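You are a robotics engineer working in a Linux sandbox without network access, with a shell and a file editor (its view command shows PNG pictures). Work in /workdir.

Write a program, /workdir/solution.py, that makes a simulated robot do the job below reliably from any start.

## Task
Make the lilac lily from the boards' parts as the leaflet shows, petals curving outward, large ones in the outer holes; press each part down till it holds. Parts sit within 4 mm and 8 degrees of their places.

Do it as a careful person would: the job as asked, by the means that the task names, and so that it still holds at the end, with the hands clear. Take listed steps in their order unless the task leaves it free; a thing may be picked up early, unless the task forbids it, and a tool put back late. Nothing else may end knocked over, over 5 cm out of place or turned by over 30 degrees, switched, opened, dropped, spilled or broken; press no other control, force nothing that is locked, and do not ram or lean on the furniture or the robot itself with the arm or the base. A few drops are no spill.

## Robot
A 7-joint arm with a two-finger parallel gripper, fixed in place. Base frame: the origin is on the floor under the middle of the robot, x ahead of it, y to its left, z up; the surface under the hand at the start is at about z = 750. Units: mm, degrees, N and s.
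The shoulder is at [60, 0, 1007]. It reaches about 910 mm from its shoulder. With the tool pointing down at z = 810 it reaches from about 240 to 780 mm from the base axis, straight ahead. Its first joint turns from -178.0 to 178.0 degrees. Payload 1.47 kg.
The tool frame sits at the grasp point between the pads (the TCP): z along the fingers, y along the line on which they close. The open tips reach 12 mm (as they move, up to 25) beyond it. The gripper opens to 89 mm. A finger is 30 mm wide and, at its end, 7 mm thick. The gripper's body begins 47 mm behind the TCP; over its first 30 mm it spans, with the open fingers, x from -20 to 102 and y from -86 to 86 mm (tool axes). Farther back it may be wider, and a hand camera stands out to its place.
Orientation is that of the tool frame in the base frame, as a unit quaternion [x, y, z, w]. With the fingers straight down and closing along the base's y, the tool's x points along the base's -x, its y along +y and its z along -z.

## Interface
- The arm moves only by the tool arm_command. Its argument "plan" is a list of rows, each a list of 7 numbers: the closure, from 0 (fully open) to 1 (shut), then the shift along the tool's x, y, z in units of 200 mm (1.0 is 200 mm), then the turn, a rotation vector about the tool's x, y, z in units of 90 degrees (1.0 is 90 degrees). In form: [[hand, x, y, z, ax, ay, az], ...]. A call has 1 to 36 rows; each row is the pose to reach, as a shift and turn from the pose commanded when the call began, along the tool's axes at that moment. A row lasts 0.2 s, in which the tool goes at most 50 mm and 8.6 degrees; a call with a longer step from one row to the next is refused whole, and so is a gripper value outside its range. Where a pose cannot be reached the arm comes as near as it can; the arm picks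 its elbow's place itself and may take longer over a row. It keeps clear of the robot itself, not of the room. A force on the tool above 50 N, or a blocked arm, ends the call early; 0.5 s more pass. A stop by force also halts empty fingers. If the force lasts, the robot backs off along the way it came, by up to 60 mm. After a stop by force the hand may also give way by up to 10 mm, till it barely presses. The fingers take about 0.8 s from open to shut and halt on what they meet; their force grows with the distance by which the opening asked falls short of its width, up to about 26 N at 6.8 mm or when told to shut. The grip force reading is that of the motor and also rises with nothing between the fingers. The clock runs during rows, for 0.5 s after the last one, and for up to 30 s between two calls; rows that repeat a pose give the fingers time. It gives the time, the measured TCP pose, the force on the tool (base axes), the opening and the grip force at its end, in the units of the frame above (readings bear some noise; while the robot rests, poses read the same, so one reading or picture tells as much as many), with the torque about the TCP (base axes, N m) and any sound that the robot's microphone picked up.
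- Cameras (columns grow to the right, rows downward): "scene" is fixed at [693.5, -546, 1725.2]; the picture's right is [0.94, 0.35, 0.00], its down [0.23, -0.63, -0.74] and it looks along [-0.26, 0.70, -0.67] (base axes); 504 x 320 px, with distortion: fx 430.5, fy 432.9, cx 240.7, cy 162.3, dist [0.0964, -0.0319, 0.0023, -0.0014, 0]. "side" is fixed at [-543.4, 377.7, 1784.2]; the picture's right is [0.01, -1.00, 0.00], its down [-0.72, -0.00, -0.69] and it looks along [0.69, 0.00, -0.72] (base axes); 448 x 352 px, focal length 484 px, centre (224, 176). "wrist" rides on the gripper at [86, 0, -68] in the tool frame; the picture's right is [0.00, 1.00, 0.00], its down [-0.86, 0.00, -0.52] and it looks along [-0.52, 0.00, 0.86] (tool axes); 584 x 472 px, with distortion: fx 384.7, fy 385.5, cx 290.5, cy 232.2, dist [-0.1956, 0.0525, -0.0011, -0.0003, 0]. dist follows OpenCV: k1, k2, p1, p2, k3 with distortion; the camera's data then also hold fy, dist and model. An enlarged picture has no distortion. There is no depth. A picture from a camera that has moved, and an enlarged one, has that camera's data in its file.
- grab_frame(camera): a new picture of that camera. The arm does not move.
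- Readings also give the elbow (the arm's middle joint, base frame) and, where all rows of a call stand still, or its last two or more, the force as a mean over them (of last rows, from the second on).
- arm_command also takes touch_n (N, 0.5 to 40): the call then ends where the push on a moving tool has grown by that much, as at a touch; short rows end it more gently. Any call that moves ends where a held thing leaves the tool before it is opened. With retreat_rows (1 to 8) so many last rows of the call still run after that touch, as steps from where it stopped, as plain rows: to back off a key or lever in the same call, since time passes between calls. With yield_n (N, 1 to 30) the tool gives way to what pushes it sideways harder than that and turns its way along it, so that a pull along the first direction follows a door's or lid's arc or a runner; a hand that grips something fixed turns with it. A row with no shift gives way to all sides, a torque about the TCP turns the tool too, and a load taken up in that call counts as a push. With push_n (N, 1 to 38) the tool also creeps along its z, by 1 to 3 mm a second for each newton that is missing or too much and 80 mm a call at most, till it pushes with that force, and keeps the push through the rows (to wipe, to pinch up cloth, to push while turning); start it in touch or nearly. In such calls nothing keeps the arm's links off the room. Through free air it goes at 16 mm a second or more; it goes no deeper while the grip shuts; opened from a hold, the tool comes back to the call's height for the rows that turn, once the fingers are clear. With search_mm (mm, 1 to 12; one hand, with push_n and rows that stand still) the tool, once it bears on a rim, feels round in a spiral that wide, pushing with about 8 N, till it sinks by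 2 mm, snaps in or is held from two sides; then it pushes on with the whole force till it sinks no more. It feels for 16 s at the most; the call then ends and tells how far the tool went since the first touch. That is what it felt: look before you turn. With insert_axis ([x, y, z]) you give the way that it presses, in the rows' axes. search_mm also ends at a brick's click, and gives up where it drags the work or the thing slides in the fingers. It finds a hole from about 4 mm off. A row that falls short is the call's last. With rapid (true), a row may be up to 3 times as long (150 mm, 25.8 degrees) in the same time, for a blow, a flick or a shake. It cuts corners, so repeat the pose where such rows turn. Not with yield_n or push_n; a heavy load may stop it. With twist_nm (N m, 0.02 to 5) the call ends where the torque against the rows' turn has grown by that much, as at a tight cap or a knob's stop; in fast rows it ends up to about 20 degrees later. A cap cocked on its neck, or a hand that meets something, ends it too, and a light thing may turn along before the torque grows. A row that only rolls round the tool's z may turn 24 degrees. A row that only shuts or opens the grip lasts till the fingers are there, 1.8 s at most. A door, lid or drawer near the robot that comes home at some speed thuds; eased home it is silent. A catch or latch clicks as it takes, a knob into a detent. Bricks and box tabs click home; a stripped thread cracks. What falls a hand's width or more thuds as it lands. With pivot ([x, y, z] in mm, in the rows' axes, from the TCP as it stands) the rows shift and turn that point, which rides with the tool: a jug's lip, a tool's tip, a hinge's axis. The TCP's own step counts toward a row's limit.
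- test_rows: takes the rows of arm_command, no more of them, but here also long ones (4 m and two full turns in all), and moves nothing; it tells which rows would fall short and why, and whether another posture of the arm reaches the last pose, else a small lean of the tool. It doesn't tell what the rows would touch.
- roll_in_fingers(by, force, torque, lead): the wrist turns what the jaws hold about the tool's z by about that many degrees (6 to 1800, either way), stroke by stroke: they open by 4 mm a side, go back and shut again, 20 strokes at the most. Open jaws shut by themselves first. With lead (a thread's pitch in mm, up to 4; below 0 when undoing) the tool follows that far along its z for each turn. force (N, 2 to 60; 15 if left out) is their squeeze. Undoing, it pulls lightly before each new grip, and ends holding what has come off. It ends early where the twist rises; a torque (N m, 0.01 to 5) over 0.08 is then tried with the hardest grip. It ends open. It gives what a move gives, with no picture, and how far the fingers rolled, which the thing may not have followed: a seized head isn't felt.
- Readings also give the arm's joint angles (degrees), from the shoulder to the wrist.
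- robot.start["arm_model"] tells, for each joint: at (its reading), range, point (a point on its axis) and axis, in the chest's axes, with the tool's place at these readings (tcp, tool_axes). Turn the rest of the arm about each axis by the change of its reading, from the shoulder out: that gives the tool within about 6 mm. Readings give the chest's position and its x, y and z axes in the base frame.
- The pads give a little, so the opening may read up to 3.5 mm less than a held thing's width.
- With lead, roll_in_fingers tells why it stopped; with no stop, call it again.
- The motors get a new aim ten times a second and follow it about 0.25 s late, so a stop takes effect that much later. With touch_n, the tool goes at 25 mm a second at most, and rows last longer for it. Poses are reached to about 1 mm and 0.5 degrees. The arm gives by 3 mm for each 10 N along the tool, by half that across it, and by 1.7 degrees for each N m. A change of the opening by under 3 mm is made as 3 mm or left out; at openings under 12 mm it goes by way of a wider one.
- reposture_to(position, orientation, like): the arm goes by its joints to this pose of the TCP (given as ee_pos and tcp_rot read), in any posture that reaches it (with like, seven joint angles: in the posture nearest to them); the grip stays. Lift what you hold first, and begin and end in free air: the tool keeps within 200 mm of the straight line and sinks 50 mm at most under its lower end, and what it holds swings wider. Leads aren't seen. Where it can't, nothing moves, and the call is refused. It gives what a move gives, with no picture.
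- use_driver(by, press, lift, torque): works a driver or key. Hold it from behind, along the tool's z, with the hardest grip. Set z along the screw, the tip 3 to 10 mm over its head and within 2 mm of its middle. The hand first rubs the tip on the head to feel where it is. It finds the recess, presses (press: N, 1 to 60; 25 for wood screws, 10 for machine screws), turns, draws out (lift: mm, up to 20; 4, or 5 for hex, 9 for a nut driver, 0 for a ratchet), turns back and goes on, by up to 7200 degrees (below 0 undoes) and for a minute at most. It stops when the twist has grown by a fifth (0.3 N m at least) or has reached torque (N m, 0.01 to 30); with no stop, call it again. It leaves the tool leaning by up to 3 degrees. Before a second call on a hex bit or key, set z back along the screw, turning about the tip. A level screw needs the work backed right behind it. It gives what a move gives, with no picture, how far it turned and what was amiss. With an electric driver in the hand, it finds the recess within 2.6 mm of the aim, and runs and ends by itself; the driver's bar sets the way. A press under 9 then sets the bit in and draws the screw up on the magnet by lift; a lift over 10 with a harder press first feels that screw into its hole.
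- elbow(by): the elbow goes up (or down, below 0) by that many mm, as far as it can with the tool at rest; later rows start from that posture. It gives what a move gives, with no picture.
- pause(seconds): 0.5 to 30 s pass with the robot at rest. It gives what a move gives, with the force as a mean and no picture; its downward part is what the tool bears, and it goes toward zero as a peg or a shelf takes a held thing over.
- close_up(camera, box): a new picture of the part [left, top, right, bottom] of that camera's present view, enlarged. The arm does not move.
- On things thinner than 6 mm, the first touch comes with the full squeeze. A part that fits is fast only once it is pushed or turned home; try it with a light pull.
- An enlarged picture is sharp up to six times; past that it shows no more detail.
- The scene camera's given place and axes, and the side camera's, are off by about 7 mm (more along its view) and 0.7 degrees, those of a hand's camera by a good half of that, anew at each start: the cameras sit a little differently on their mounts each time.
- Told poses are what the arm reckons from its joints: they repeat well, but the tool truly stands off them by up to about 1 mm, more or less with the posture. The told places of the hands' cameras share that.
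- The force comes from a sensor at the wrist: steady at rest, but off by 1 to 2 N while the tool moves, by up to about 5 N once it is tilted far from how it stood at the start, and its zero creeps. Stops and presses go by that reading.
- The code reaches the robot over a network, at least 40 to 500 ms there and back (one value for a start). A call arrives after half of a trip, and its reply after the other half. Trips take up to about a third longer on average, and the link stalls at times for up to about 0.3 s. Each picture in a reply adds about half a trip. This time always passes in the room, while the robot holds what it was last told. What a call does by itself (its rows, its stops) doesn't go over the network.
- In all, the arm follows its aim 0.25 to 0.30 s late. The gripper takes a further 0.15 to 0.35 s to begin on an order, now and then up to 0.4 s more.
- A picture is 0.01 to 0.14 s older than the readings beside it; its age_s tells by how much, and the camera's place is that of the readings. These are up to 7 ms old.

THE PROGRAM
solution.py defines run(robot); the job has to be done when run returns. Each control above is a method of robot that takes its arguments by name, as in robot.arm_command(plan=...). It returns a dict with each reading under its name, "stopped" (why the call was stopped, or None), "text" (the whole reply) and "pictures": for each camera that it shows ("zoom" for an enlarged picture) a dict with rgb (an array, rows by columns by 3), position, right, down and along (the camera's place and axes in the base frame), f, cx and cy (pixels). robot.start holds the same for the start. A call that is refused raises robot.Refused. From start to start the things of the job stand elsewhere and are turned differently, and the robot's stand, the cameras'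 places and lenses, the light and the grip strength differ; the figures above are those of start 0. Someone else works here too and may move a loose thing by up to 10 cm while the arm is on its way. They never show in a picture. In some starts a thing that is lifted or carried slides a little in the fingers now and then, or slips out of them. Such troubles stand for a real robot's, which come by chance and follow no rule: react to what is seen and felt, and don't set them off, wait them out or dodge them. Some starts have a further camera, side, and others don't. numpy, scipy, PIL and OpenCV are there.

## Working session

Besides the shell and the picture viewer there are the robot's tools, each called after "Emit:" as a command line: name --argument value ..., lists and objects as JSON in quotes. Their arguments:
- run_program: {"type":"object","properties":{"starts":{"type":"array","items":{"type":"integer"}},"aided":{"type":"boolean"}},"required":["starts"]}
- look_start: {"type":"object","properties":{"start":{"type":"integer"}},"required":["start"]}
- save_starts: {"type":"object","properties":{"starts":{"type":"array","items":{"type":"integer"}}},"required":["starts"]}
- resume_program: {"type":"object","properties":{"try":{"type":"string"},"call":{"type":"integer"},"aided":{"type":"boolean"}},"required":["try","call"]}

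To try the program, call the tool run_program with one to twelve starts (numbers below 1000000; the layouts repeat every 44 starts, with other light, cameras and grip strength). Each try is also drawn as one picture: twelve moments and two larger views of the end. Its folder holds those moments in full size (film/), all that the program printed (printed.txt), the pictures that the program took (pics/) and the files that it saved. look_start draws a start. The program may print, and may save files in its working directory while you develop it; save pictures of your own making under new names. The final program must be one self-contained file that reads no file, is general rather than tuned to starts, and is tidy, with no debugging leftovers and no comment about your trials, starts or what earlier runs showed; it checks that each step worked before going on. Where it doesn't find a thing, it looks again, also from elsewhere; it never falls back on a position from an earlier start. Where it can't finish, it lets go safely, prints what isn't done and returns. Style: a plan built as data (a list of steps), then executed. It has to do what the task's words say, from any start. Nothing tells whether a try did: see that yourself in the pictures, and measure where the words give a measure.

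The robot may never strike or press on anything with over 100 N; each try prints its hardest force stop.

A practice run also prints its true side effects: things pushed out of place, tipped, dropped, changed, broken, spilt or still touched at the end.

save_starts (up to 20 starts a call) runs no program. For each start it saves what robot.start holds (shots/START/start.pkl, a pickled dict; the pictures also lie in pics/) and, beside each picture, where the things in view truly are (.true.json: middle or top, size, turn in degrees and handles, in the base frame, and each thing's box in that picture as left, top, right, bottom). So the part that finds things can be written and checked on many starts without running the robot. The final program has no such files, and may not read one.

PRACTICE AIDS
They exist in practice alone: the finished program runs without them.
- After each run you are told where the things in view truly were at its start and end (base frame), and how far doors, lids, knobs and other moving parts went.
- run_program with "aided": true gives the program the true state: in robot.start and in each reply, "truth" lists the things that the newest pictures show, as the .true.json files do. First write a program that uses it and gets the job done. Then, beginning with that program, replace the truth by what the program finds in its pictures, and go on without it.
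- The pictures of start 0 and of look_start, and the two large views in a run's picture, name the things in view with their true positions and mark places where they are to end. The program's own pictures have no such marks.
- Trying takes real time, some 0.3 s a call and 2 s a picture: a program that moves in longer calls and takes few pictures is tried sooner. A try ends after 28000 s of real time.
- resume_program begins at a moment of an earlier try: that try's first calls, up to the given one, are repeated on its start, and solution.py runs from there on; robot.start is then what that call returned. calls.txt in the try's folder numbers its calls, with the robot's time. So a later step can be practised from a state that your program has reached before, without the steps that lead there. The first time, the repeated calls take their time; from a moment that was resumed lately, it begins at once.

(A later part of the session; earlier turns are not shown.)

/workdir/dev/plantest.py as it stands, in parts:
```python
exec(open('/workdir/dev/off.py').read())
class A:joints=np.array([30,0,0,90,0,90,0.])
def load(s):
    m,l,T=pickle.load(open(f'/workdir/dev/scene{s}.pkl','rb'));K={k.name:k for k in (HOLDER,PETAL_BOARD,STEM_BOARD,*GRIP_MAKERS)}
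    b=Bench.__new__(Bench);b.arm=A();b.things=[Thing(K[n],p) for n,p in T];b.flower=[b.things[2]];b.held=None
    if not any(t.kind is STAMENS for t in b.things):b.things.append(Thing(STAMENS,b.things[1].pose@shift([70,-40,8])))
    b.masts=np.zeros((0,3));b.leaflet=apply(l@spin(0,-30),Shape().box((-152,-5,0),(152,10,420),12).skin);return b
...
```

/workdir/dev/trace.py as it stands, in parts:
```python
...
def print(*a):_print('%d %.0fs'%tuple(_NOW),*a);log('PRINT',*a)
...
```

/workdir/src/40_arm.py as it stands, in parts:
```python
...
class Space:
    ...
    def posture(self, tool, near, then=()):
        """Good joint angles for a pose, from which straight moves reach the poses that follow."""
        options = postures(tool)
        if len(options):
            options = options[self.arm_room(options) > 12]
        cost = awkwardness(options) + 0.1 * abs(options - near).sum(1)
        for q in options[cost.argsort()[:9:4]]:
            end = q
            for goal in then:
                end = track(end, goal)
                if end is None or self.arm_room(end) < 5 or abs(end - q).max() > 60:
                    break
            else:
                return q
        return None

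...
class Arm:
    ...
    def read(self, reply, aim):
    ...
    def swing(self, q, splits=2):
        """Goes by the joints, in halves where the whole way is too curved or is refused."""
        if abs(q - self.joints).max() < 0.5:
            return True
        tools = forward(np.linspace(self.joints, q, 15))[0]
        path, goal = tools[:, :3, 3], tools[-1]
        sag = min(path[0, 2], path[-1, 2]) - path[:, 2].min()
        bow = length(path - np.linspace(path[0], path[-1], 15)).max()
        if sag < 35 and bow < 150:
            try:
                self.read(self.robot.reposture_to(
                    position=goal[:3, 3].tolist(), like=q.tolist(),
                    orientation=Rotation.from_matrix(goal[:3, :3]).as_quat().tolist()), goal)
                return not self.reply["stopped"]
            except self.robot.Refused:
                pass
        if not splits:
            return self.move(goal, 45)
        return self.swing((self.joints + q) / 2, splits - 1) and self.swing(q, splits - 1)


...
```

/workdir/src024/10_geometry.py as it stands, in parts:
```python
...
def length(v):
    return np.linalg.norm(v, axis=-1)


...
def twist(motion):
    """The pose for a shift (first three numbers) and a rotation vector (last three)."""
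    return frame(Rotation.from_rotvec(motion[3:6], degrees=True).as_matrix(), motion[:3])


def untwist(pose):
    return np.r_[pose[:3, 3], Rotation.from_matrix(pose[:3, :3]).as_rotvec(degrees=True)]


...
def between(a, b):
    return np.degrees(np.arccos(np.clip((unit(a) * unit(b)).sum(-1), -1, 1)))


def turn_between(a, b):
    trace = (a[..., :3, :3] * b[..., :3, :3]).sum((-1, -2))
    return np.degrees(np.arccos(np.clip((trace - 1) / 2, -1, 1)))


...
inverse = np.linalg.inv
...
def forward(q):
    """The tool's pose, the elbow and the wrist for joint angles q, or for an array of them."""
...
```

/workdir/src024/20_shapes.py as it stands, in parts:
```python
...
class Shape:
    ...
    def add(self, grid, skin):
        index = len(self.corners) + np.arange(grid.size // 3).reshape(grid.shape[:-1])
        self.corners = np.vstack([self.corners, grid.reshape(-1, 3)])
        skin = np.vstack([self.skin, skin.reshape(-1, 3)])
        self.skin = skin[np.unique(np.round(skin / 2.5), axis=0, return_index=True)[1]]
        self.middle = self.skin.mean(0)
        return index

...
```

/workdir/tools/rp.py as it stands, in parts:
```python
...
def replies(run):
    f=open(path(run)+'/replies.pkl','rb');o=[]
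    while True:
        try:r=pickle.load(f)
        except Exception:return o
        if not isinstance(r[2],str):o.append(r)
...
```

View /workdir/view/m.png

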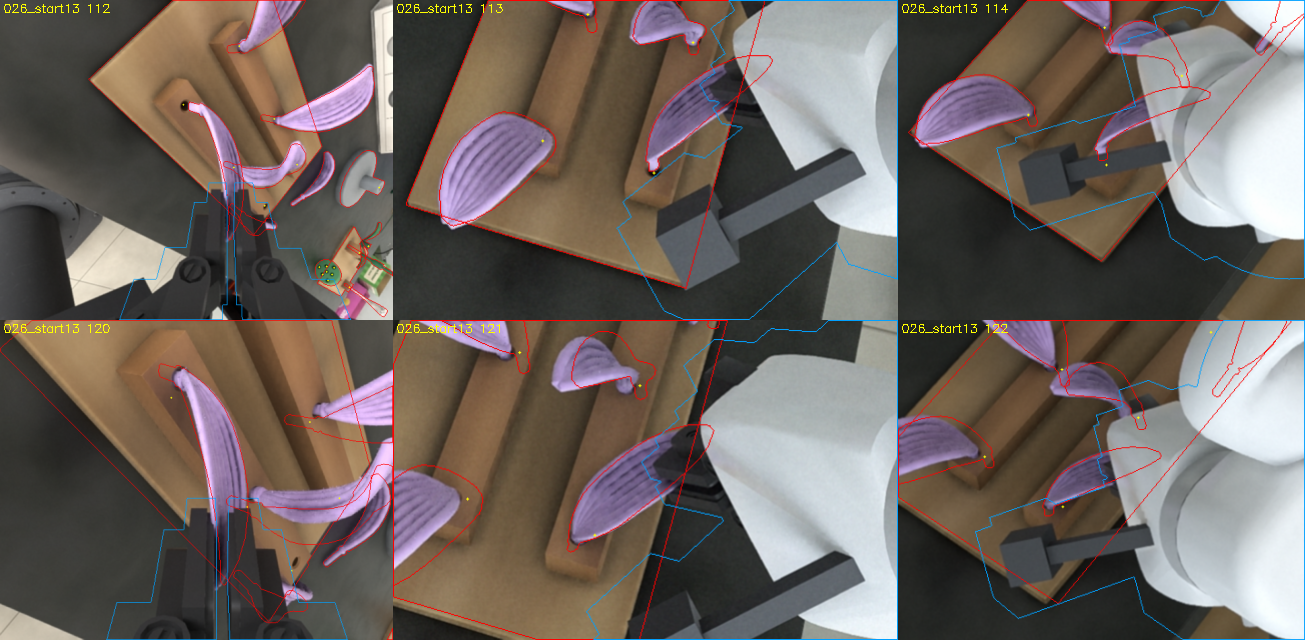

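```bash
cd /workdir && OMP_NUM_THREADS=1 python - <<'E'
exec(open('/workdir/dev/off.py').read())
import glob
n=0;offs=[]
for d in sorted(glob.glob('runs/02[456]_start*')):
    R=replies(d.split('/')[-1]);q=None
    for i,(nm,kw,r) in enumerate(R):
        if nm=='reposture_to':
            off=abs(np.array(kw['like'])-r['joint angles']).max();offs.append(off)
            if off>6 or r['stopped']:
                print(d[5:],i,'from',q,'like',np.array(kw['like']),'got',np.array(r['joint angles'])-kw['like'],'dt %.1f'%(r['time_s']-t))
            if r['stopped']:
                print(r['text'][:900]);print(forward(q)[0][:3,3],kw['position'],r['ee_pos']);print((np.array(r['joint angles'])-q)/(kw['like']-q))
        if 'joint angles' in r:q=np.array(r['joint angles'])
        t=r.get('time_s',0)
print(len(offs),np.percentile(offs,[50,75,90,95,99]))
E
```

```text
024_start0 39 from [32.4 17.4 -1.1 97.4 -1.  63.9 23.7] like [ 50.7   3.   -4.1 113.9   0.4  63.1  32. ] got [-10.1  -0.2  10.5   0.3  -0.7  -0.2   0.7] dt 59.8
024_start0 70 from [15.  37.   2.1 84.9 -1.3 57.7 96. ] like [ 42.8   2.6   4.2 113.5  -0.3  63.7 138. ] got [-11.9  12.5   0.9 -10.3  -0.3  -3.  -16. ] dt 89.1
time_s: 89.1
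ee_pos: [501.7, 319.8, 937.8]
tcp_rot: [0.732, -0.681, -0.005, -0.012]
ft_force: [-1.4, 4.7, 2.9]
wrist_torque: [-0.46, -0.11, 0.02]
gripper_width: 11.5
gripper_force: 0.1
joint angles: [30.9, 15.1, 5.1, 103.2, -0.6, 60.7, 122.0]
elbow: [166.1, 69.1, 1275.9]
chest position: [-0.9, 0.2, 1006.9]
chest axes: [[1.0, 0.0005, 0.0006], [-0.0005, 1.0, -0.0003], [-0.0006, 0.0003, 1.0]]
heard: thud
stopped: the held thing left the tool; the commanded pose is now the measured one
[661.5 179.9 848.1] [390.6207149369416, 353.4961460974003, 969.6888103762891] [501.7, 319.8, 937.8]
[0.6 0.6 1.4 0.6 0.7 0.5 0.6]
024_start13 9 from [60.  19.5 -1.5 80.1  1.1 81.1 28.2] like [ 70.4   3.5  11.2 101.4  -1.6  75.5 -68. ] got [-7.4 -0.1  7.7  0.2 -0.4 -0.2  0.5] dt 13.7
024_start13 17 from [  85.9  -28.3  -13.8  131.5   -6.8   75.4 -164.9] like [   5.     3.3    8.7  102.2   -1.2   73.8 -136. ] got [ 12.3   0.1 -12.8   0.    1.    0.1  -0.8] dt 20.0
024_start13 206 from [  68.7   16.7    5.4  115.5  -10.6   51.3 -147. ] like [  58.1   -3.4   18.2  121.6    0.5   61.  -134. ] got [10.1 -0.2 -9.8  0.4 -1.  -0.3  0.6] dt 240.3
024_start13 301 from [ 73.   17.6   8.2 101.4 -27.   66.5  -3.1] like [  67.8   -6.6   -2.2  125.9   -0.9   59.9 -144. ] got [-6.6  0.1  6.4 -0.   0.6  0.  -0.3] dt 349.4
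024_start13 341 from [ 56.3   4.2   1.8 133.7  12.   36.7  -6.1] like [ 36.3   0.9  24.7 135.3  -0.5  34.9   0. ] got [ 21.9  -0.3 -22.    0.3   0.9  -0.3  -0.7] dt 396.5
024_start17 19 from [ 16.3 -42.9   1.2 141.6   1.3  80.8 136.9] like [-20.7   1.3  44.5 104.2  -0.6  75.7  24. ] got [ 6.1 -0.  -6.  -0.1 -0.2  0.   0.2] dt 24.1
024_start17 27 from [ 47.4 -16.5   2.4 122.4  -0.3  74.3 -70.1] like [ 26.2  -0.5 -59.8 118.5  -0.7  59.9  12. ] got [-12.3   0.   12.3   0.1   0.2  -0.1  -0.4] dt 61.4
024_start17 168 from [ 38.8   2.4 -11.8 139.   -1.8  39.2 -69.3] like [ 52.6  -3.  -17.5 121.7  -1.9  61.7 -54. ] got [-10.8  -0.1  10.6   0.1   0.6  -0.1  -0.5] dt 1.3
024_start17 171 from [ 41.8  -3.   -7.  121.7  -1.2  61.7 -54.6] like [ 14.   -1.5   4.4 120.    0.9  62.   48. ] got [ 15.9   0.1 -15.8  -0.   -0.3   0.1   0.2] dt 218.4
024_start17 213 from [ 30.2   5.3   0.8 130.2  -5.4  53.8  26.1] like [ 62.1   1.7 -53.6 138.8  44.7  50.9 152. ] got [-25.9  -0.7  26.    0.3  -0.7  -0.8   0.5] dt 271.9
024_start17 362 from [ -6.6 -19.5   0.2 109.   -4.5  95.1 -40.7] like [ 15.9  -3.6   0.3 127.2  27.4  38.6 -34.4] got [-9.7 -0.   9.5 -0.2  1.   0.4 -0.8] dt 2.1
024_start17 390 from [ 23.1  15.6  -0.1 119.2  -0.1  44.    3.8] like [  33.9    1.3   -8.2  138.1    8.    43.6 -142. ] got [-14.1   0.   14.2  -0.   -0.8   0.2   0.9] dt 3.9
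024_start17 401 from [  36.2  -27.    -0.3  143.8   -0.8   62.3 -143.7] like [ 15.1  -1.3  18.9 119.2   0.   62.8 -26. ] got [ 6.3  0.1 -6.3 -0.1 -0.2  0.1  0.3] dt 498.8
024_start23 124 from [ -19.5  -15.    -1.2  130.3   -1.    64.4 -107.6] like [ 26.4   3.4   3.2 132.3  -2.5  45.  -64. ] got [-8.6  0.1  8.5  0.1 -1.  -0.   1. ] dt 147.9
024_start23 133 from [ 17.2   4.4  12.  133.2  -3.3  42.9 -63.8] like [ 35.7   1.8  -9.2 136.5  -6.9  53.3  10. ] got [-17.7  -0.4  19.1   0.9  -2.2  -4.3 -13.3] dt 2.3
time_s: 160.6
ee_pos: [411.7, 162.6, 838.6]
tcp_rot: [0.943, 0.321, -0.055, 0.067]
ft_force: [-0.1, -0.3, 0.0]
wrist_torque: [0.04, -0.01, -0.01]
gripper_width: 4.0
gripper_force: 0.0
joint angles: [18.0, 1.4, 9.9, 137.4, -9.1, 49.0, -3.3]
elbow: [112.9, 27.0, 1299.1]
chest position: [-0.1, 0.0, 1007.1]
chest axes: [[1.0, 0.0, 0.0], [0.0, 1.0, 0.0], [0.0, 0.0, 1.0]]
stopped: the held thing left the tool; the commanded pose is now the measured one
[443.7 209.7 847.8] [402.4006355143305, 149.46945635277643, 837.6870060725214] [411.7, 162.6, 838.6]
[0.  1.2 0.1 1.3 1.6 0.6 0.8]
024_start23 154 from [ 23.7  10.7   5.6 121.6  -7.   66.5 -12.5] like [ 26.8  -3.7  -4.3 143.5   1.1  45.6   8. ] got [-6.5 -0.1  6.6  0.1  0.6 -0.  -0.4] dt 1.5
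024_start23 183 from [ 11.   15.9  -3.2 118.7  26.3  79.3 164.6] like [-16.4 -19.9  -3.1 126.4   4.4  59.5 144. ] got [14.9 16.8 -2.3 -6.5  5.7 10.7 13.4] dt 222.8
time_s: 222.8
ee_pos: [484.5, -15.5, 966.3]
tcp_rot: [-0.101, 0.989, 0.097, -0.037]
ft_force: [2.0, -6.5, 6.0]
wrist_torque: [0.61, 0.16, -0.01]
gripper_width: 0.0
gripper_force: 21.8
joint angles: [-1.5, -3.1, -5.4, 119.9, 10.1, 70.2, 157.4]
elbow: [95.9, -5.9, 1302.0]
chest position: [-0.5, -0.6, 1006.7]
chest axes: [[1.0, -0.0002, 0.0003], [0.0002, 1.0, 0.0007], [-0.0003, -0.0007, 1.0]]
heard: thud
stopped: the held thing left the tool; the commanded pose is now the measured one
[414.  149.1 857.3] [473.12100523136417, -132.2251723972577, 1056.947408979271] [484.5, -15.5, 966.3]
[  0.5   0.5 -34.4   0.2   0.7   0.5   0.3]
024_start23 194 from [-35.8   0.7  26.  117.7   0.4  62.5  49.9] like [-51.4  -0.6  57.3 118.8  -0.2  62.1 -54. ] got [ 26.3   0.  -26.1   0.3  -0.2  -0.4  -0.1] dt 235.7
024_start23 207 from [ -18.8   14.4    5.7  120.1   -1.5   46.4 -153.8] like [ 17.6  -2.7   8.4 141.8  -6.1  49.   20. ] got [-10.1  -0.2  10.    0.1   0.7  -0.2  -0.7] dt 4.5
024_start23 295 from [ 21.8   4.4  -0.3 129.4   2.4  65.1   6.1] like [ 11.2  -4.    4.5 143.7  17.9  47.2  18. ] got [ 7.4 -0.  -7.5  0.1 -0.6 -0.2  0.2] dt 1.4
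024_start23 434 from [ 16.9   1.3   7.3 132.4   2.3  64.4   3.5] like [ 25.5  -3.3   2.6 142.  -10.1  50.7  16. ] got [-6.7  0.   6.9 -0.1  0.3  0.  -0.3] dt 1.5
024_start23 484 from [ 34.  -16.2  -0.4 134.5  -0.7  62.2 -56.2] like [ 33.9   7.8  -9.6 123.4  -0.2  70.2  -4. ] got [-7.3  0.   7.4 -0.3 -0.7  0.3  0.9] dt 603.8
025_start0 73 from [ 58.3  15.4   0.8 128.2  83.   64.2  76.9] like [ 45.    1.5  32.9 117.2  -0.2  60.9 138. ] got [ 7.9 -0.  -7.9 -0.2  0.1  0.3 -0.1] dt 2.5
025_start0 129 from [ 92.5  19.3   5.5 120.6 -69.8  73.5 -71.1] like [ 122.9   -1.4  -45.8  119.8   -1.9   60.6 -132. ] got [-12.9   0.1  12.7   0.1   0.4  -0.1  -0.3] dt 2.2
025_start0 219 from [  53.4   -1.7    6.5  127.    -8.9   44.  -144.4] like [  64.1   -1.8    0.5  147.   -48.2    7.7 -122. ] got [-10.2  -0.1  10.5  -0.    1.3   0.3  -0.9] dt 272.5
025_start13 9 from [57.6 19.6  1.6 80.2 -0.1 81.2 29. ] like [ 70.4   3.5  11.2 101.4  -1.6  75.5 -68. ] got [-6.7  0.   7.   0.1 -0.5 -0.1  0.3] dt 13.8
025_start13 17 from [  84.7  -28.5  -12.8  131.8   -6.4   75.1 -165.1] like [   5.     3.3    8.7  102.2   -1.2   73.8 -136. ] got [ 8.9 -0.  -9.3  0.   0.7 -0.1 -0.3] dt 20.1
025_start13 100 from [ 63.8   7.9  -8.9 111.3  12.5  69.   49.8] like [ 67.9  -1.5   7.1 139.4 -20.   28.7  50. ] got [ 6.2  0.2 -6.1 -0.3 -0.4  0.5  0.5] dt 122.4
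025_start13 210 from [ 44.6   5.3   3.7 112.1   0.3  63.1  48.1] like [ 58.5   3.6   4.9 114.1  -1.2  62.8 -56. ] got [-11.3  -0.   11.7   0.2  -0.9  -0.2   0.7] dt 247.3
025_start17 19 from [ 15.6 -43.3   1.1 141.8   1.2  80.7 136.2] like [ 79.3   1.2 -57.  104.5   1.4  75.6  22. ] got [-12.3  -0.4  12.6   0.2  -0.5  -0.4   0.5] dt 24.0
025_start17 29 from [ 46.9 -17.4  -2.1 132.   -1.7  65.7 -74.4] like [ 12.7  -4.3  12.  118.8   1.4  66.3  24. ] got [10.   0.1 -9.8 -0.1 -0.8  0.   0.9] dt 60.2
025_start17 47 from [ 52.2  -2.    2.6 148.9 -37.5  16.2  61. ] like [ 70.6   3.2  -3.4 141.8 -49.8  50.2 -14.4] got [-10.8  -0.1  10.9   0.1  -0.7   0.4   0.6] dt 82.5
025_start17 253 from [ 74.1  21.5   1.1 149.5 107.1 -66.2 142.3] like [ 48.   -5.3   3.5 128.8 164.9 -55.6  90. ] got [ 6.9  0.1 -6.4  0.  -0.9 -0.2  1. ] dt 2.0
025_start17 276 from [ 29.2  19.9  -2.2  99.5 -21.1  71.9 124.2] like [102.6  -3.5 -26.5 149.6 -68.4  83.7 -88.8] got [-9.4  0.3  9.4 -0.1  0.4 -0.5 -0.4] dt 6.4
025_start17 277 from [ 93.2  -3.2 -17.1 149.5 -68.   83.2 -89.2] like [101.6   7.3 -26.6 149.1 -68.1  76.  -82. ] got [-9.7 -0.2  9.9 -0.2 -0.4  1.2  0.3] dt 1.1
025_start23 76 from [ 21.4  -7.3  -1.2 149.5  80.4  -1.6 143.4] like [ 40.5  -3.3  -5.8 147.9 100.5 -28.3 138.6] got [-12.5  -0.1  12.4   0.3  -0.2   0.8   0.5] dt 1.5
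025_start23 77 from [ 28.   -3.4   6.6 148.2 100.3 -27.5 139.1] like [ 59.6   0.7 -10.3 146.4 120.6 -55.  133.8] got [-24.5  -0.   24.7   0.   -0.3  -0.4   0.4] dt 1.4
025_start23 264 from [ 29.   -3.6  11.6 122.2   0.3  62.3 -19.6] like [ 21.1  -6.3  -9.9 130.9  24.4  59.8   4. ] got [-6.8  0.   6.6  0.1  0.9  0.2 -0.6] dt 338.0
025_start23 323 from [  20.6  -13.2   -5.3  116.2 -166.6  -74.   -80.8] like [   2.6   -2.1   -3.8  107.1 -109.5  -29.9  -76.2] got [ 9.8 -0.  -9.5 -0.2 -0.9  0.3  1. ] dt 2.0
025_start23 327 from [-175.   -44.    91.5   79.9   92.3  115.8  -84.8] like [-112.4    2.7   45.8   82.2   76.4  103.1  -83.4] got [-8.9  0.9 10.  -0.2 -1.1 -0.7  0.3] dt 2.2
026_start0 11 from [ 26.7  41.2   5.1  47.   -3.9  92.6 -29.7] like [ 49.5  -6.7  -3.5 119.9 -14.4  64.3 -98. ] got [-6.9 -0.1  6.6  0.2  1.  -0.3 -0.9] dt 15.7
026_start0 83 from [ 73.3   4.6   1.8 149.2 143.1  42.3  43.6] like [ 41.7   1.2  38.2 110.5  -0.2  67.8 140. ] got [ 12.8  -0.1 -12.8  -0.    0.2  -0.1  -0.1] dt 106.0
026_start13 9 from [60.5 19.6 -2.2 80.1  1.3 81.1 28.3] like [ 70.4   3.5  11.2 101.4  -1.6  75.5 -68. ] got [-6.9 -0.1  7.1  0.3 -0.3 -0.3  0. ] dt 13.6
026_start13 17 from [  84.8  -28.3  -12.9  131.5   -6.4   75.4 -165. ] like [   5.     3.3    8.7  102.2   -1.2   73.8 -136. ] got [ 11.1   0.2 -11.5  -0.1   0.7  -0.   -0.4] dt 20.0
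026_start13 110 from [ 88.    6.1   2.9 133.7 -58.8  51.2 124.7] like [125.9   2.8 -20.  140.7 -66.4  65.7  52. ] got [-12.6  -0.   12.8  -0.2  -0.1   0.7   0.1] dt 124.6
026_start13 219 from [ 87.1  21.9  -3.3  89.5   0.7  69.4 -36.5] like [ 100.4   -4.1   -5.7  128.3  -15.5   51.3 -106. ] got [-6.9 -0.1  6.9  0.1  0.4 -0.2 -0.5] dt 279.0
026_start17 29 from [ 40.8 -17.5   3.4 131.9   0.2  65.8 -76.1] like [ 12.6  -4.3  12.  118.8   1.4  66.3  24. ] got [ 9.2  0.  -8.9  0.1 -0.9 -0.3  0.8] dt 61.6
026_start17 173 from [-13.1  12.   -0.2 129.4 -42.8  29.7  89. ] like [ 31.1   1.9   1.7 136.8 -53.7  60.7  -3.3] got [-45.    8.5   1.7  -6.   17.8 -30.7  76.6] dt 225.0
time_s: 225.0
ee_pos: [546.9, -123.4, 841.6]
tcp_rot: [0.876, -0.445, 0.152, 0.106]
ft_force: [0.6, 1.0, -0.3]
wrist_torque: [-0.1, 0.06, -0.04]
gripper_width: 7.1
gripper_force: 0.1
joint angles: [-13.9, 10.4, 3.4, 130.8, -35.9, 30.0, 73.3]
elbow: [161.8, -21.9, 1286.0]
chest position: [-0.0, 0.2, 1007.0]
chest axes: [[1.0, 0.0001, 0.0], [-0.0001, 1.0, -0.0001], [0.0, 0.0001, 1.0]]
stopped: the held thing left the tool; the commanded pose is now the measured one
[ 549.  -155.   840.7] [465.86134441803455, 90.94483667329754, 881.3283055114964] [546.9, -123.4, 841.6]
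[-0.   0.2  1.9  0.2 -0.6  0.   0.2]
026_start17 188 from [  -9.5  -19.9    1.4  145.4   -6.2   42.8 -153.9] like [ 14.6   1.   -0.3 148.3 -49.    3.6  54. ] got [-8.5 -0.   8.5 -0.  -0.5  0.3  0.6] dt 245.8
026_start17 228 from [  25.2   31.2  -43.2  141.3 -109.8  -78.2  160.7] like [ 28.6   5.  -22.7 141.8 -54.9  -9.4 110.3] got [-0.6  0.4 -0.5 -1.4 -8.3 -0.3  7.6] dt 282.1
026_start17 288 from [ 82.6  11.2   5.9 128.6 -64.7 105.1 121.1] like [-11.4  -0.7  -6.9 145.1 -34.4  21.7  66. ] got [ 14.1  -0.  -14.3   0.1  -0.2  -0.3  -0.1] dt 2.8
026_start17 306 from [-29.5  11.9   3.2 103.5   0.   65.4  33.6] like [-16.7   3.7   4.2 114.1  -1.3  62.5 -72. ] got [-10.    0.1  10.1   0.1  -0.6  -0.1   0.2] dt 371.7
026_start23 93 from [  58.6  -21.6   -0.9  159.2 -107.3   31.    45.3] like [  49.3  -26.5  -10.1  161.6 -171.6  -26.8  148. ] got [-6.4  0.4  3.4  0.3  5.5 -0.5 -7.9] dt 2.7
026_start23 189 from [ 84.4  22.9  -7.6 139.5 -49.9  90.3 -46.8] like [ 55.9  13.2  -3.9 141.4 -39.   51.5  -2.4] got [ 21.    4.2  -3.1   0.8  -8.3  27.5 -34.8] dt 211.6
time_s: 211.6
ee_pos: [301.6, 155.0, 815.8]
tcp_rot: [0.267, 0.788, -0.343, 0.436]
ft_force: [0.2, -0.9, 0.5]
wrist_torque: [0.09, 0.03, 0.01]
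gripper_width: 32.9
gripper_force: 0.0
joint angles: [76.9, 17.4, -7.0, 142.2, -47.3, 79.0, -37.2]
elbow: [98.1, 133.1, 1271.0]
chest position: [-0.1, 0.0, 1007.1]
chest axes: [[1.0, 0.0, 0.0], [0.0, 1.0, 0.0001], [0.0, -0.0001, 1.0]]
stops so far: 1, the hardest at 50 N
stopped: the force on the tool passed its limit at 50 N (the readings are from after the stop); the commanded pose is now the measured one
[299.  162.9 844.7] [334.84678788422576, 196.85872545160817, 764.9724104613584] [301.6, 155.0, 815.8]
[0.3 0.6 0.2 1.4 0.2 0.3 0.2]
026_start23 190 from [ 76.9  17.4  -7.  142.2 -47.3  79.  -37.2] like [   3.4   -2.    25.5  145.1 -100.7   16.7  -29.6] got [ 14.4   0.  -14.4   0.1   0.6   0.5  -0.8] dt 2.5
685 [ 1.4  2.8  5.1  9.4 17.2]
```

```bash
cd /workdir && grep -h 'refused' runs/0*/log.txt | sed -E 's/ +/ /g; s/! refused reposture_to//; s/it found no way there; nothing moved/noway/' | cut -c1-170 | head -50; python tools/lg.py 025_start23 320 329 v | cut -c1-150
```

```text
refused noway [ 105.8 58.8 -107.7 94.5 65.6 84.9 154.1] [ 120.2 65.99 -115.21 78.06 68.04 120.8 165. ]
 97 157.2  noway [111.7 9. -7.5 141.9 54.7 -27.3 93. ] from [107.6 25.3 -4. 112.2 7.7 25.6 111.7]
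 219 354.4  noway [ 27.5 -10.9 0.8 131.9 83.5 22.7 54. ] from [ 32.5 50.6 36.6 68.8 -25.5 81.3 -161.9]
 156 285.3  noway [ 77.8 23.2 1. 150.4 59.9 -56.7 128. ] from [ 65.5 23.8 7.2 111.6 133.9 -48.1 -69.5]
 51 94.3  noway [ 40.6 -8.7 -20.6 136.5 -75.9 95.9 -125.5] from [-48. 46.3 -6.7 35. 6.7 94.7 157.2]
 51 94.3  noway [ -3.7 18.8 -13.6 85.8 -34.6 95.3 15.9] from [-48. 46.3 -6.7 35. 6.7 94.7 157.2]
 51 94.3  noway [-25.8 32.6 -10.2 60.4 -14. 95. 86.5] from [-48. 46.3 -6.7 35. 6.7 94.7 157.2]
 135 222.9  noway [ 66.4 13.2 3.4 147.9 107.1 -64.9 113.9] from [ 51.4 12.1 0.4 135.6 43.3 -2.7 128.1]
 253 386.6  noway [-21.7 -9.7 5.2 149.4 26.6 8.8 131.7] from [ 25.2 -6.8 -2.6 140.2 134.5 -41.8 98.3]
 253 386.6  noway [ 1.8 -8.2 1.3 144.8 80.5 -16.5 115. ] from [ 25.2 -6.8 -2.6 140.2 134.5 -41.8 98.3]
 255 389.6  noway [-21.7 -9.7 5.2 149.4 26.6 8.8 131.7] from [ 5.2 -8.2 -2. 144.4 81.6 -16.7 113.8]
 330 504.0  noway [ -56.7 -6.3 15.9 132.2 -29.4 9.7 -115.1] from [ -57.7 -16. 20.1 137.3 -130.1 -53.8 -102.9]
 331 506.0  noway [ -56.7 -6.3 15.9 132.2 -29.4 9.7 -115.1] from [ -55.3 -11.1 16.3 134.9 -79.7 -21.6 -109.2]
 332 508.6  noway [-103.6 -15.3 49.7 115.6 -24.3 17. -67.6] from [-151.6 -34. 87.6 104.1 -119.9 -39.1 -7.9]
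 229 343.3  noway [-57.7 12.1 4. 135.7 -76.4 -51.9 34.4] from [-43.5 9.3 -1.7 120.3 -34.9 22.6 18.6]
 284 419.4  noway [ -1.2 -0.6 -37.3 126.3 101. 29.2 -63.5] from [ 49.4 -33. -76. 143.6 135.2 -18.3 13. ]
 128 159.3  noway [ 9.4 18.3 6.1 104.6 57.3 70.6 62. ] from [ 38.9 16.1 5.5 122.6 116. -50.3 -43.1]
 128 159.3  noway [ 24.2 17.2 5.8 113.6 86.6 10.1 9.4] from [ 38.9 16.1 5.5 122.6 116. -50.3 -43.1]
 361 442.8  noway [ 38.3 12.4 0.4 145.4 59.2 -17.9 -28. ] from [ -6.6 -19.5 0.2 109. -4.5 95.1 -40.7]
 362 444.9  noway [ 38.3 12.4 0.4 145.4 59.2 -17.9 -28. ] from [ 6.2 -3.6 9.8 127. 28.4 39. -35.1]
 347 419.4  noway [-12.8 -11.8 45.4 143.7 -79.6 2. -20.1] from [ -34.5 -20.1 72.5 145. -152.9 -45.3 -58.3]
 348 421.3  noway [-12.8 -11.8 45.4 143.7 -79.6 2. -20.1] from [ -25. -16.4 60.5 144.1 -116.5 -22. -38.4]
 349 423.8  noway [-21.2 -18.9 46.7 139.1 -52.8 13.2 14.7] from [-51.2 -34.4 75.1 135.7 -99.3 -22.8 11.4]
 403 493.4  noway [ 41.6 -7.4 -5.8 147.5 82. 3.7 47.8] from [ 49.5 -9.2 -0.8 149.7 164.1 -38.1 87.5]
 404 495.4  noway [ 41.6 -7.4 -5.8 147.5 82. 3.7 47.8] from [ 43.2 -8.3 -1.1 148.7 123.3 -17. 67.5]
 405 497.7  noway [ 33.7 -5.6 -10.9 145.4 -0.1 45.5 8. ] from [118. -25.7 -75.7 140.3 100.4 -20.3 18.8]
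 405 497.7  noway [ 75.8 -15.6 -43.3 142.8 50.2 12.6 13.4] from [118. -25.7 -75.7 140.3 100.4 -20.3 18.8]
 193 230.1  noway [ 79.1 15.2 -0.1 121.2 -107. 10.7 0.9] from [ 49.9 8.7 3.2 121.1 -144.4 -51.5 75.8]
 194 231.9  noway [ 79.1 15.2 -0.1 121.2 -107. 10.7 0.9] from [ 65.9 12. 0. 121.2 -125. -20.6 37.7]
 195 233.5  noway [108.3 21.7 -3.4 121.3 -69.6 73. -74. ] from [ 127.9 28.5 -51.5 108.9 -147.6 -8. 58.1]
 138 161.2  noway [111.3 18.6 6.1 123.8 -65.3 92. 12.4] from [111.3 30.4 5.4 121.7 -66.7 88.1 21.2]
 139 163.5  noway [111.3 18.6 6.1 123.8 -65.3 92. 12.4] from [110.8 24.4 6.2 122.8 -66. 90. 16.8]
 140 164.4  noway [111.3 18.6 6.1 123.8 -65.3 92. 12.4] from [110.7 21.6 6.6 123.4 -65.8 91.1 14.6]
 193 219.9  noway [ 32.3 23.2 -3.1 115.1 -43.4 5.3 17. ] from [ 31.8 23.5 -0.5 109.7 -149.8 -75.1 36. ]
 194 221.9  noway [ 32.3 23.2 -3.1 115.1 -43.4 5.3 17. ] from [ 29.5 23.5 1.2 112.1 -97.8 -34.1 27.2]
 195 224.2  noway [ 49.9 34.4 -30.6 103.3 -29.1 26.2 57.7] from [ 66.9 46. -55.6 86.1 -121.2 -33.3 117.4]
 46 78.6  noway [ 89. 8.4 -9.3 134.7 -62.1 84.2 -89.9] from [ 52.2 -2. 2.6 148.9 -37.5 16.2 61. ]
 40 56.6  noway [ 67. 20.2 3.7 129.8 -60.7 90.1 -88. ] from [ 42.5 8. -3.4 115.4 -20.6 73.4 135.7]
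 74 102.8  noway [ 59.6 0.7 -10.3 146.4 120.6 -55. 133.8] from [ -9. -15.6 0.6 152.9 40. 50.6 152.8]
 75 105.5  noway [ 59.6 0.7 -10.3 146.4 120.6 -55. 133.8] from [ 21.4 -7.3 -1.2 149.5 80.4 -1.6 143.4]
 106 133.6  noway [ 86.7 -1.1 -30.4 134.4 52.4 29.5 18.3] from [102.7 -26.3 -53.8 152.9 158. -38.6 148.1]
 106 133.6  noway [ 94.7 -13.7 -42.1 143.7 105.2 -4.6 83.2] from [102.7 -26.3 -53.8 152.9 158. -38.6 148.1]
 107 138.5  noway [ 86.7 -1.1 -30.4 134.4 52.4 29.5 18.3] from [110.3 -22.6 -56.1 151.7 67.5 -14.1 116.9]
 108 142.9  noway [ 70.7 24.2 -7. 116. -53.1 97.6 -111.5] from [143.1 -23.7 -86.4 138. 5.9 18.6 51.4]
 108 142.9  noway [106.9 0.2 -46.7 127. -23.6 58.1 -30. ] from [143.1 -23.7 -86.4 138. 5.9 18.6 51.4]
 109 147.1  noway [ 70.7 24.2 -7. 116. -53.1 97.6 -111.5] from [154.4 -18.3 -88.9 125.3 -41.9 67.4 -16.6]
 323 402.2  noway [-15.4 9.1 -2.3 97.9 -52.4 14.2 -71.5] from [ 12.4 -2.1 -13.3 106.9 -110.4 -29.6 -75.2]
 324 405.4  noway [-51.4 31.4 0.6 79.6 61.8 102.4 -62.2] from [-134.4 -20.4 111.4 102.4 5. 6.4 -112.8]
 324 405.4  noway [-92.9 5.5 56. 91. 33.4 54.4 -87.5] from [-134.4 -20.4 111.4 102.4 5. 6.4 -112.8]
 325 408.6  noway [-51.4 31.4 0.6 79.6 61.8 102.4 -62.2] from [-156.1 -9.5 108.6 89.2 51.1 63. -96.2]
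321 in_hand 0.82 sc 0.48 small@[306.3 217.3 852.4] err[-1.3 0.5 -0.4] tilt 107/108 yaw 2/0
321 < check_hold [0 0.1 0.8 -1.1 -3 1.2]
322 . swing [20.6 -13.2 -5.3 116.2 -166.6 -74 -80.8] dq 31 dt 3.1 off 1
323 . swing [12.4 -2.1 -13.3 106.9 -110.4 -29.6 -75.2] dq 57 dt 2 off 10
323 ! refused reposture_to it found no way there; nothing moved [-15.4 9.1 -2.3 97.9 -52.4 14.2 -71.5] from [12.4 -2.1 -13.3 106.9 -110.4 -29.6 -75.2]
324 r12 [727.2 -201.3 1193.7] F [0 -0.6 -0.1] w 4.00 25.40
324 ! refused reposture_to it found no way there; nothing moved [-51.4 31.4 0.6 79.6 61.8 102.4 -62.2] from [-134.4 -20.4 111.4 102.4 5 6.4 -112.8]
324 ! refused reposture_to it found no way there; nothing moved [-92.9 5.5 56 91 33.4 54.4 -87.5] from [-134.4 -20.4 111.4 102.4 5 6.4 -112.8]
325 r12 [590.2 -311.6 1212] F [0.2 0.2 -0.2] w 3.60 25.80
325 ! refused reposture_to it found no way there; nothing moved [-51.4 31.4 0.6 79.6 61.8 102.4 -62.2] from [-156.1 -9.5 108.6 89.2 51.1 63 -96.2]
326 r10 [577.4 -285.1 1134.3] F [0.3 0.1 -0.2] w 4.00 25.60 SHORT
327 . swing [-121.3 3.6 55.8 82 75.3 102.4 -83.1] dq 63 dt 2.2 off 10
328 . swing [-50.5 49.3 1.2 84.9 60.1 89.8 -82.1] dq 72 dt 2.2 off 1
328 > line_up board [360 160 1] final=False up [78 39 48] yaw -154
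329 r5 {touch_n: 4} [564.8 -261.7 816.5] F [0.6 -0.8 -0.6] w 4.00 24.90
```

```bash
cd /workdir && cat tools/rp.py | head -20; OMP_NUM_THREADS=1 python - <<'E'
exec(open('/workdir/dev/off.py').read())
import glob,re
A=[];B=[]
for d in sorted(glob.glob('runs/0[12]*_start*')):
    try:f=open(d+'/replies.pkl','rb')
    except:continue
    q=None
    while True:
        try:nm,kw,r=pickle.load(f)
        except Exception:break
        if nm=='reposture_to' and 'like' in kw:(B if isinstance(r,str) else A).append((d[5:],q,np.array(kw['like']),None if isinstance(r,str) else np.array(r['joint angles']),w))
        if not isinstance(r,str) and 'joint angles' in r:q=np.array(r['joint angles']);w=(r['gripper_width'],r['gripper_force'])
pickle.dump((A,B),open('dev/swings.pkl','wb'))
def sv(q):
    poses = forward(q + 0.01 * np.eye(8, 7, -1))[0];change = inverse(poses[0]) @ poses[1:] * 100
    J=np.c_[np.degrees(change[:, :3, 3])/1000, np.degrees(change[:, [2, 0, 1], [1, 2, 0]])]
    return np.linalg.svd(J)[1][-1]*1000
print(len(A),len(B))
print('acc goal',np.sort([sv(a[2]) for a in A])[:30])
print('ref goal',np.sort([sv(a[2]) for a in B]))
pm=lambda a:min(sv(q) for q in np.linspace(a[1],a[2],15))
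print('acc path',np.sort([pm(a) for a in A])[:30])
print('ref path',np.sort([pm(a) for a in B]))
E
```

```text
import pickle,sys,cv2,numpy as np,glob
def path(run):return sorted(glob.glob(f'/workdir/runs/{run}'))[-1] if '_' in run else sorted(glob.glob(f'/workdir/runs/*_start{run}'))[-1]
def replies(run):
    f=open(path(run)+'/replies.pkl','rb');o=[]
    while True:
        try:r=pickle.load(f)
        except Exception:return o
        if not isinstance(r[2],str):o.append(r)
def sheet(ims,out='/workdir/view/m.png',cols=4,sc=.6):
    W=int(cols*584*sc);rows=[[]]
    for t,im in ims:
        k=sc*400/im.shape[0];c=cv2.resize(np.ascontiguousarray(im[...,::-1]),(int(im.shape[1]*k),int(400*sc)),interpolation=cv2.INTER_AREA);cv2.putText(c,str(t),(3,12),0,0.4,(0,255,255),1)
        if len(rows[-1])==cols:rows.append([])
        rows[-1].append(c)
    rows=[np.hstack(r) for r in rows];W=max(r.shape[1] for r in rows)
    cv2.imwrite(out,np.vstack([np.pad(r,((0,0),(0,W-r.shape[1]),(0,0))) for r in rows]))
if __name__=='__main__':
    # rp.py cols scale run:calls ...   calls = a-b or a,b,c
    ims=[]
    for a in sys.argv[3:]:
1464 71
acc goal [12.1 15.2 15.4 16.7 17.  19.7 20.1 21.4 23.  23.1 24.  24.2 25.5 27.4 27.7 28.3 28.3 29.3 31.9 31.9 31.9 31.9 33.  33.  33.8 35.7 35.9 36.9 37.5 38.3]
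ref goal [  6.9  19.7  27.3  27.3  28.   33.8  33.8  35.6  35.6  40.2  40.2  43.5  43.5  44.8  60.   62.9  63.6  70.9  78.1  78.1  80.9  81.9  83.3  83.6  83.6  84.1  86.5  89.2  89.2  91.5  91.5  93.8  93.8
 101.  102.3 102.3 112.  115.8 115.8 120.3 120.3 120.3 121.5 126.3 127.1 129.5 130.8 130.8 135.8 136.2 141.3 142.9 157.1 157.1 161.3 171.3 172.6 189.  190.5 190.5 191.2 191.3 193.3 197.1 197.1 197.1
 197.2 200.9 201.3 202.4 202.7]
acc path [ 0.6  3.1  3.3  3.4  4.   4.6  5.4  5.7  6.   6.3  9.   9.8 10.  10.2 12.1 12.5 12.6 12.7 12.7 12.8 12.9 13.2 13.6 14.4 14.4 15.  15.2 15.6 15.7 15.7]
ref path [  1.7   3.1   4.4   4.4   4.7   6.2   6.7   6.9   6.9   7.3   8.    8.4   9.1   9.2   9.8  10.5  10.6  10.7  11.2  11.5  12.7  12.7  13.6  15.4  16.   17.4  19.7  20.   20.1  21.8  22.   22.6  23.2
  24.2  24.7  26.4  26.8  26.8  26.8  26.9  27.   27.3  27.3  27.6  27.6  28.   29.6  33.7  35.5  39.1  55.9  62.6  63.5  72.1  83.4  83.4  85.4  86.4  93.8  97.   97.5 103.3 103.3 114.9 129.5 170.6
 181.1 181.2 196.4 196.7 196.8]
```

```bash
cd /workdir && OMP_NUM_THREADS=1 python - <<'E'
exec(open('/workdir/dev/off.py').read())
np.set_printoptions(precision=0)
A,B=pickle.load(open('dev/swings.pkl','rb'))
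def feat(a):
    T=forward(np.linspace(a[1],a[2],25))[0];p=T[:,:3,3]
    return p[0],p[-1],min(p[0,2],p[-1,2])-p[:,2].min(),length(p-np.linspace(p[0],p[-1],25)).max(),between(T[0,:3,2],-Z),between(T[-1,:3,2],-Z),turn_between(T[0],T[-1]),turn_between(T[:-1],T[1:]).sum()
seen=set()
for a in B:
    k=tuple(a[2].round())
    if k in seen:continue
    seen.add(k);later=any(abs(b[2]-a[2]).max()<.5 for b in A)
    f=feat(a);print(a[0][1:3],a[0][9:],a[2][[1,3,4,5,6]],f[1],'sag%.0f bow%.0f t%.0f>%.0f turn%.0f/%.0f'%f[2:],'H' if a[4][1]>.3 else '','later' if later else '')
F=np.array([feat(a)[2:] for a in A]);print(np.percentile(F,[50,90,99,100],axis=0),np.sort(F[:,-1]-F[:,-2])[-10:])
E
```

```text
19 0 [  9. 142.  55. -27.  93.] [ 78. 534. 920.] sag0 bow50 t17>50 turn48/51 H later
19 0 [-11. 132.  83.  23.  54.] [ 531.  282. 1060.] sag0 bow124 t12>59 turn78/316 H later
19 10 [ 23. 150.  60. -57. 128.] [350. 361. 865.] sag0 bow55 t30>60 turn117/128 H later
19 23 [  -9.  137.  -76.   96. -125.] [ 454. -120. 1060.] sag12 bow49 t5>80 turn81/367 H later
19 23 [ 19.  86. -35.  95.  16.] [ 493. -276. 1057.] sag9 bow27 t5>43 turn180/183 H later
19 23 [ 33.  60. -14.  95.  87.] [ 514. -380. 1048.] sag0 bow9 t5>21 turn90/91 H 
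19 23 [ 13. 148. 107. -65. 114.] [372. 143. 920.] sag0 bow52 t34>60 turn62/66 H later
21 17 [-10. 149.  27.   9. 132.] [ 509. -153.  920.] sag0 bow95 t31>32 turn47/61 H later
21 17 [ -8. 145.  81. -16. 115.] [ 534. -116.  970.] sag0 bow23 t31>48 turn29/30 H later
21 17 [  -6.  132.  -29.   10. -115.] [ 501. -358. 1037.] sag0 bow122 t36>46 turn108/114 H 
21 17 [-15. 116. -24.  17. -68.] [ 440. -467. 1214.] sag0 bow141 t46>61 turn60/82 H 
21 23 [ 12. 136. -76. -52.  34.] [ 520. -231.  990.] sag0 bow57 t34>66 turn63/66 H later
21 23 [ -1. 126. 101.  29. -64.] [ 549. -323. 1024.] sag0 bow75 t35>64 turn130/132 H later
24 13 [ 18. 105.  57.  71.  62.] [535. 311. 977.] sag6 bow137 t44>54 turn99/127 H later
24 13 [ 17. 114.  87.  10.   9.] [632. 293. 940.] sag6 bow34 t44>50 turn64/67 H later
24 17 [ 12. 145.  59. -18. -28.] [503. 192. 827.] sag0 bow149 t6>35 turn51/70 H later
24 23 [-12. 144. -80.   2. -20.] [444. 307. 937.] sag1 bow76 t1>45 turn126/128 H 
24 23 [-19. 139. -53.  13.  15.] [ 530.  228. 1020.] sag0 bow55 t45>52 turn66/69 H 
24 23 [ -7. 148.  82.   4.  48.] [468. 222. 902.] sag0 bow56 t10>40 turn114/115 H 
24 23 [ -6. 145.  -0.  46.   8.] [387. 141. 839.] sag0 bow149 t40>6 turn113/128 H 
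24 23 [-16. 143.  50.  13.  13.] [484. 271. 974.] sag0 bow46 t40>45 turn60/63 H 
25 0 [  15.  121. -107.   11.    1.] [146. 585. 890.] sag0 bow35 t28>48 turn72/76 H 
25 0 [ 22. 121. -70.  73. -74.] [138. 490. 877.] sag0 bow104 t48>65 turn81/101 H later
25 13 [ 19. 124. -65.  92.  12.] [ 90. 433. 920.] sag0 bow2 t75>75 turn0/0  
25 13 [ 23. 115. -43.   5.  17.] [606. 347. 888.] sag0 bow147 t38>38 turn113/124 H 
25 13 [ 34. 103. -29.  26.  58.] [684. 205. 861.] sag0 bow103 t38>37 turn59/75 H 
25 17 [  8. 135. -62.  84. -90.] [328. 291. 920.] sag19 bow55 t22>70 turn172/193 H later
25 23 [ 20. 130. -61.  90. -88.] [368. 232. 876.] sag1 bow26 t25>75 turn101/273 H later
25 23 [  1. 146. 121. -55. 134.] [380.  48. 920.] sag0 bow123 t30>45 turn68/78 H later
25 23 [ -1. 134.  52.  29.  18.] [305. 448. 923.] sag0 bow147 t10>36 turn107/255 H 
25 23 [-14. 144. 105.  -5.  83.] [398. 320. 929.] sag0 bow43 t10>45 turn126/127 H 
25 23 [  24.  116.  -53.   98. -111.] [403. 232. 920.] sag12 bow29 t35>76 turn159/239 H 
25 23 [  0. 127. -24.  58. -30.] [335. 344. 914.] sag0 bow25 t35>20 turn121/125 H 
25 23 [  9.  98. -52.  14. -72.] [ 728. -201. 1194.] sag0 bow68 t67>65 turn88/89 H 
25 23 [ 31.  80.  62. 102. -62.] [ 564. -262. 1060.] sag0 bow137 t65>70 turn151/159 H 
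25 23 [  5.  91.  33.  54. -88.] [ 590. -312. 1211.] sag0 bow60 t65>47 turn83/85 H 
26 0 [ 24. 124. -79.  76. -88.] [125. 494. 870.] sag0 bow16 t22>72 turn89/297 H later
26 0 [ 24. 126. -29.  -5.  68.] [442. 460. 827.] sag0 bow132 t25>34 turn118/122 H later
26 13 [  6. 143.  86. -56. 112.] [140. 446. 990.] sag0 bow62 t38>64 turn51/55 H later
26 17 [  21.  146. -120.  -74.  159.] [330.  92. 920.] sag2 bow100 t23>68 turn91/103 H later
26 17 [  7. 149. -80. -25. 119.] [483. 123. 851.] sag1 bow30 t23>37 turn39/42 H later
26 17 [ -8. 144. -65.  92. -96.] [334. 226. 990.] sag0 bow70 t25>75 turn110/261 H 
26 17 [  16.  148. -113.  -66.  160.] [334. 168. 920.] sag0 bow56 t28>63 turn97/106 H later
26 17 [ 11. 145. -81. -31. 107.] [481. 183. 863.] sag0 bow17 t28>43 turn45/47 H later
26 23 [ 19. 131. -60.  89. -86.] [367. 232. 876.] sag1 bow26 t25>74 turn102/271 H later
26 23 [-12. 150. 131. -31.  88.] [375. 118. 893.] sag0 bow35 t44>31 turn32/35 H later
26 23 [ 11. 141.  42.  -3. -98.] [ 521. -229.  837.] sag0 bow93 t31>31 turn140/224 H later
26 23 [ -2. 143.  90. -19. -10.] [530. -54. 922.] sag0 bow21 t31>43 turn111/111 H 
26 23 [  4. 142.  66. -11. -55.] [ 548. -145.  894.] sag0 bow7 t43>40 turn57/57 H 
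26 23 [ -28.  143. -155.  -59.  -23.] [284.   2. 920.] sag0 bow2 t1>1 turn0/0  
26 23 [ -25.  145. -155.  -52.  -22.] [285.   0. 888.] sag0 bow1 t1>1 turn0/0  
26 23 [ -25.  144. -157.  -55.  -20.] [284.   0. 904.] sag0 bow0 t1>1 turn0/0  
[[  0.  16.  13.  13.  63.  66.]
 [  0.  59.  61.  61. 133. 160.]
 [ 24. 120.  80.  80. 174. 260.]
 [ 33. 150.  96.  97. 180. 373.]] [203. 211. 217. 242. 244. 300. 305. 360. 360. 360.]
```

```bash
cd /workdir && OMP_NUM_THREADS=1 python - <<'E'
exec(open('/workdir/dev/off.py').read())
np.set_printoptions(precision=0)
A,B=pickle.load(open('dev/swings.pkl','rb'))
def feat(a):
    T=forward(np.linspace(a[1],a[2],25))[0];p=T[:,:3,3];up=T[:,2,:3]
    sl=np.array([T[0]@twist(t*untwist(inverse(T[0])@T[-1])) for t in np.linspace(0,1,25)])
    d0,d1=between(up,up[0]),between(up,up[-1])
    z=T[:,:3,2]
    return dict(dq=abs(a[1]-a[2]).max(),dq5=abs(a[1]-a[2])[4],dq6=abs(a[1]-a[2])[5],up=d0[-1],upx=d0.max()-d0[-1],upmin=np.minimum(d0,d1).max(),upsl=between(up,sl[:,2,:3]).max(),sl=turn_between(T,sl).max(),tiltx=between(z,-Z).max()-max(between(z[[0,-1]],-Z)),rise=p[:,2].max()-p[[0,-1],2].max(),dist=length(p[0]-p[-1]),z=between(z[0],z[-1]))
for nm,S in (('accH',[a for a in A if a[4][1]>.3]),('acc0',[a for a in A if a[4][1]<=.3]),('refH',[a for a in B if a[4][1]>.3])):
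    F=[feat(a) for a in S];print(nm,len(S),'cross q6',sum(a[1][5]*a[2][5]<0 for a in S))
    for k in F[0]:print('  ',k,np.percentile([f[k] for f in F],[0,5,25,50,75,95,100]))
E
```

```text
accH 401 cross q6 26
   dq [  3.   8.  17.  36.  60. 113. 286.]
   dq5 [  0.   0.   2.  12.  37.  71. 161.]
   dq6 [ 0.  2.  7. 13. 27. 53. 90.]
   up [  0.   0.   0.  10.  44.  79. 119.]
   upx [ 0.  0.  0.  0.  0.  1. 12.]
   upmin [ 0.  0.  0.  5. 23. 41. 77.]
   upsl [  0.   0.   0.   1.   4.  15. 103.]
   sl [  0.   0.   0.   1.   5.  15. 180.]
   tiltx [0. 0. 0. 0. 0. 1. 8.]
   rise [ 0.  0.  0.  0.  0.  0. 56.]
   dist [  1.  23.  65. 112. 193. 352. 582.]
   z [ 0.  0.  0. 11. 39. 65. 92.]
acc0 1063 cross q6 45
   dq [  2.  13.  40.  72. 106. 205. 326.]
   dq5 [  0.   0.   2.   7.  21.  67. 143.]
   dq6 [  0.   0.   4.  11.  28.  61. 130.]
   up [  0.   0.   0.  12.  34.  62. 116.]
   upx [ 0.  0.  0.  0.  0.  3. 13.]
   upmin [ 0.  0.  0.  7. 18. 34. 73.]
   upsl [  0.   0.   0.   2.   6.  16. 112.]
   sl [  0.   0.   0.   2.   9. 180. 180.]
   tiltx [ 0.  0.  0.  0.  0.  1. 10.]
   rise [ 0.  0.  0.  0.  1. 16. 53.]
   dist [  0.  50. 111. 176. 251. 408. 603.]
   z [ 0.  0.  2. 13. 33. 61. 95.]
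refH 62 cross q6 35
   dq [ 37.  44.  55.  84. 112. 216. 283.]
   dq5 [ 11.  18.  37.  50.  74. 106. 118.]
   dq6 [  0.   8.  27.  46.  62.  98. 121.]
   up [  8.  13.  31.  41.  73.  89. 134.]
   upx [ 0.  0.  0.  0.  0.  9. 19.]
   upmin [ 6. 10. 18. 29. 47. 74. 81.]
   upsl [ 1.  2.  5. 10. 23. 87. 95.]
   sl [  1.   2.   6.  11.  24. 179. 180.]
   tiltx [ 0.  0.  0.  0.  1. 15. 19.]
   rise [ 0.  0.  0.  0. 13. 63. 82.]
   dist [ 10.  55. 131. 185. 244. 386. 462.]
   z [  4.  13.  24.  39.  56.  77. 109.]
```

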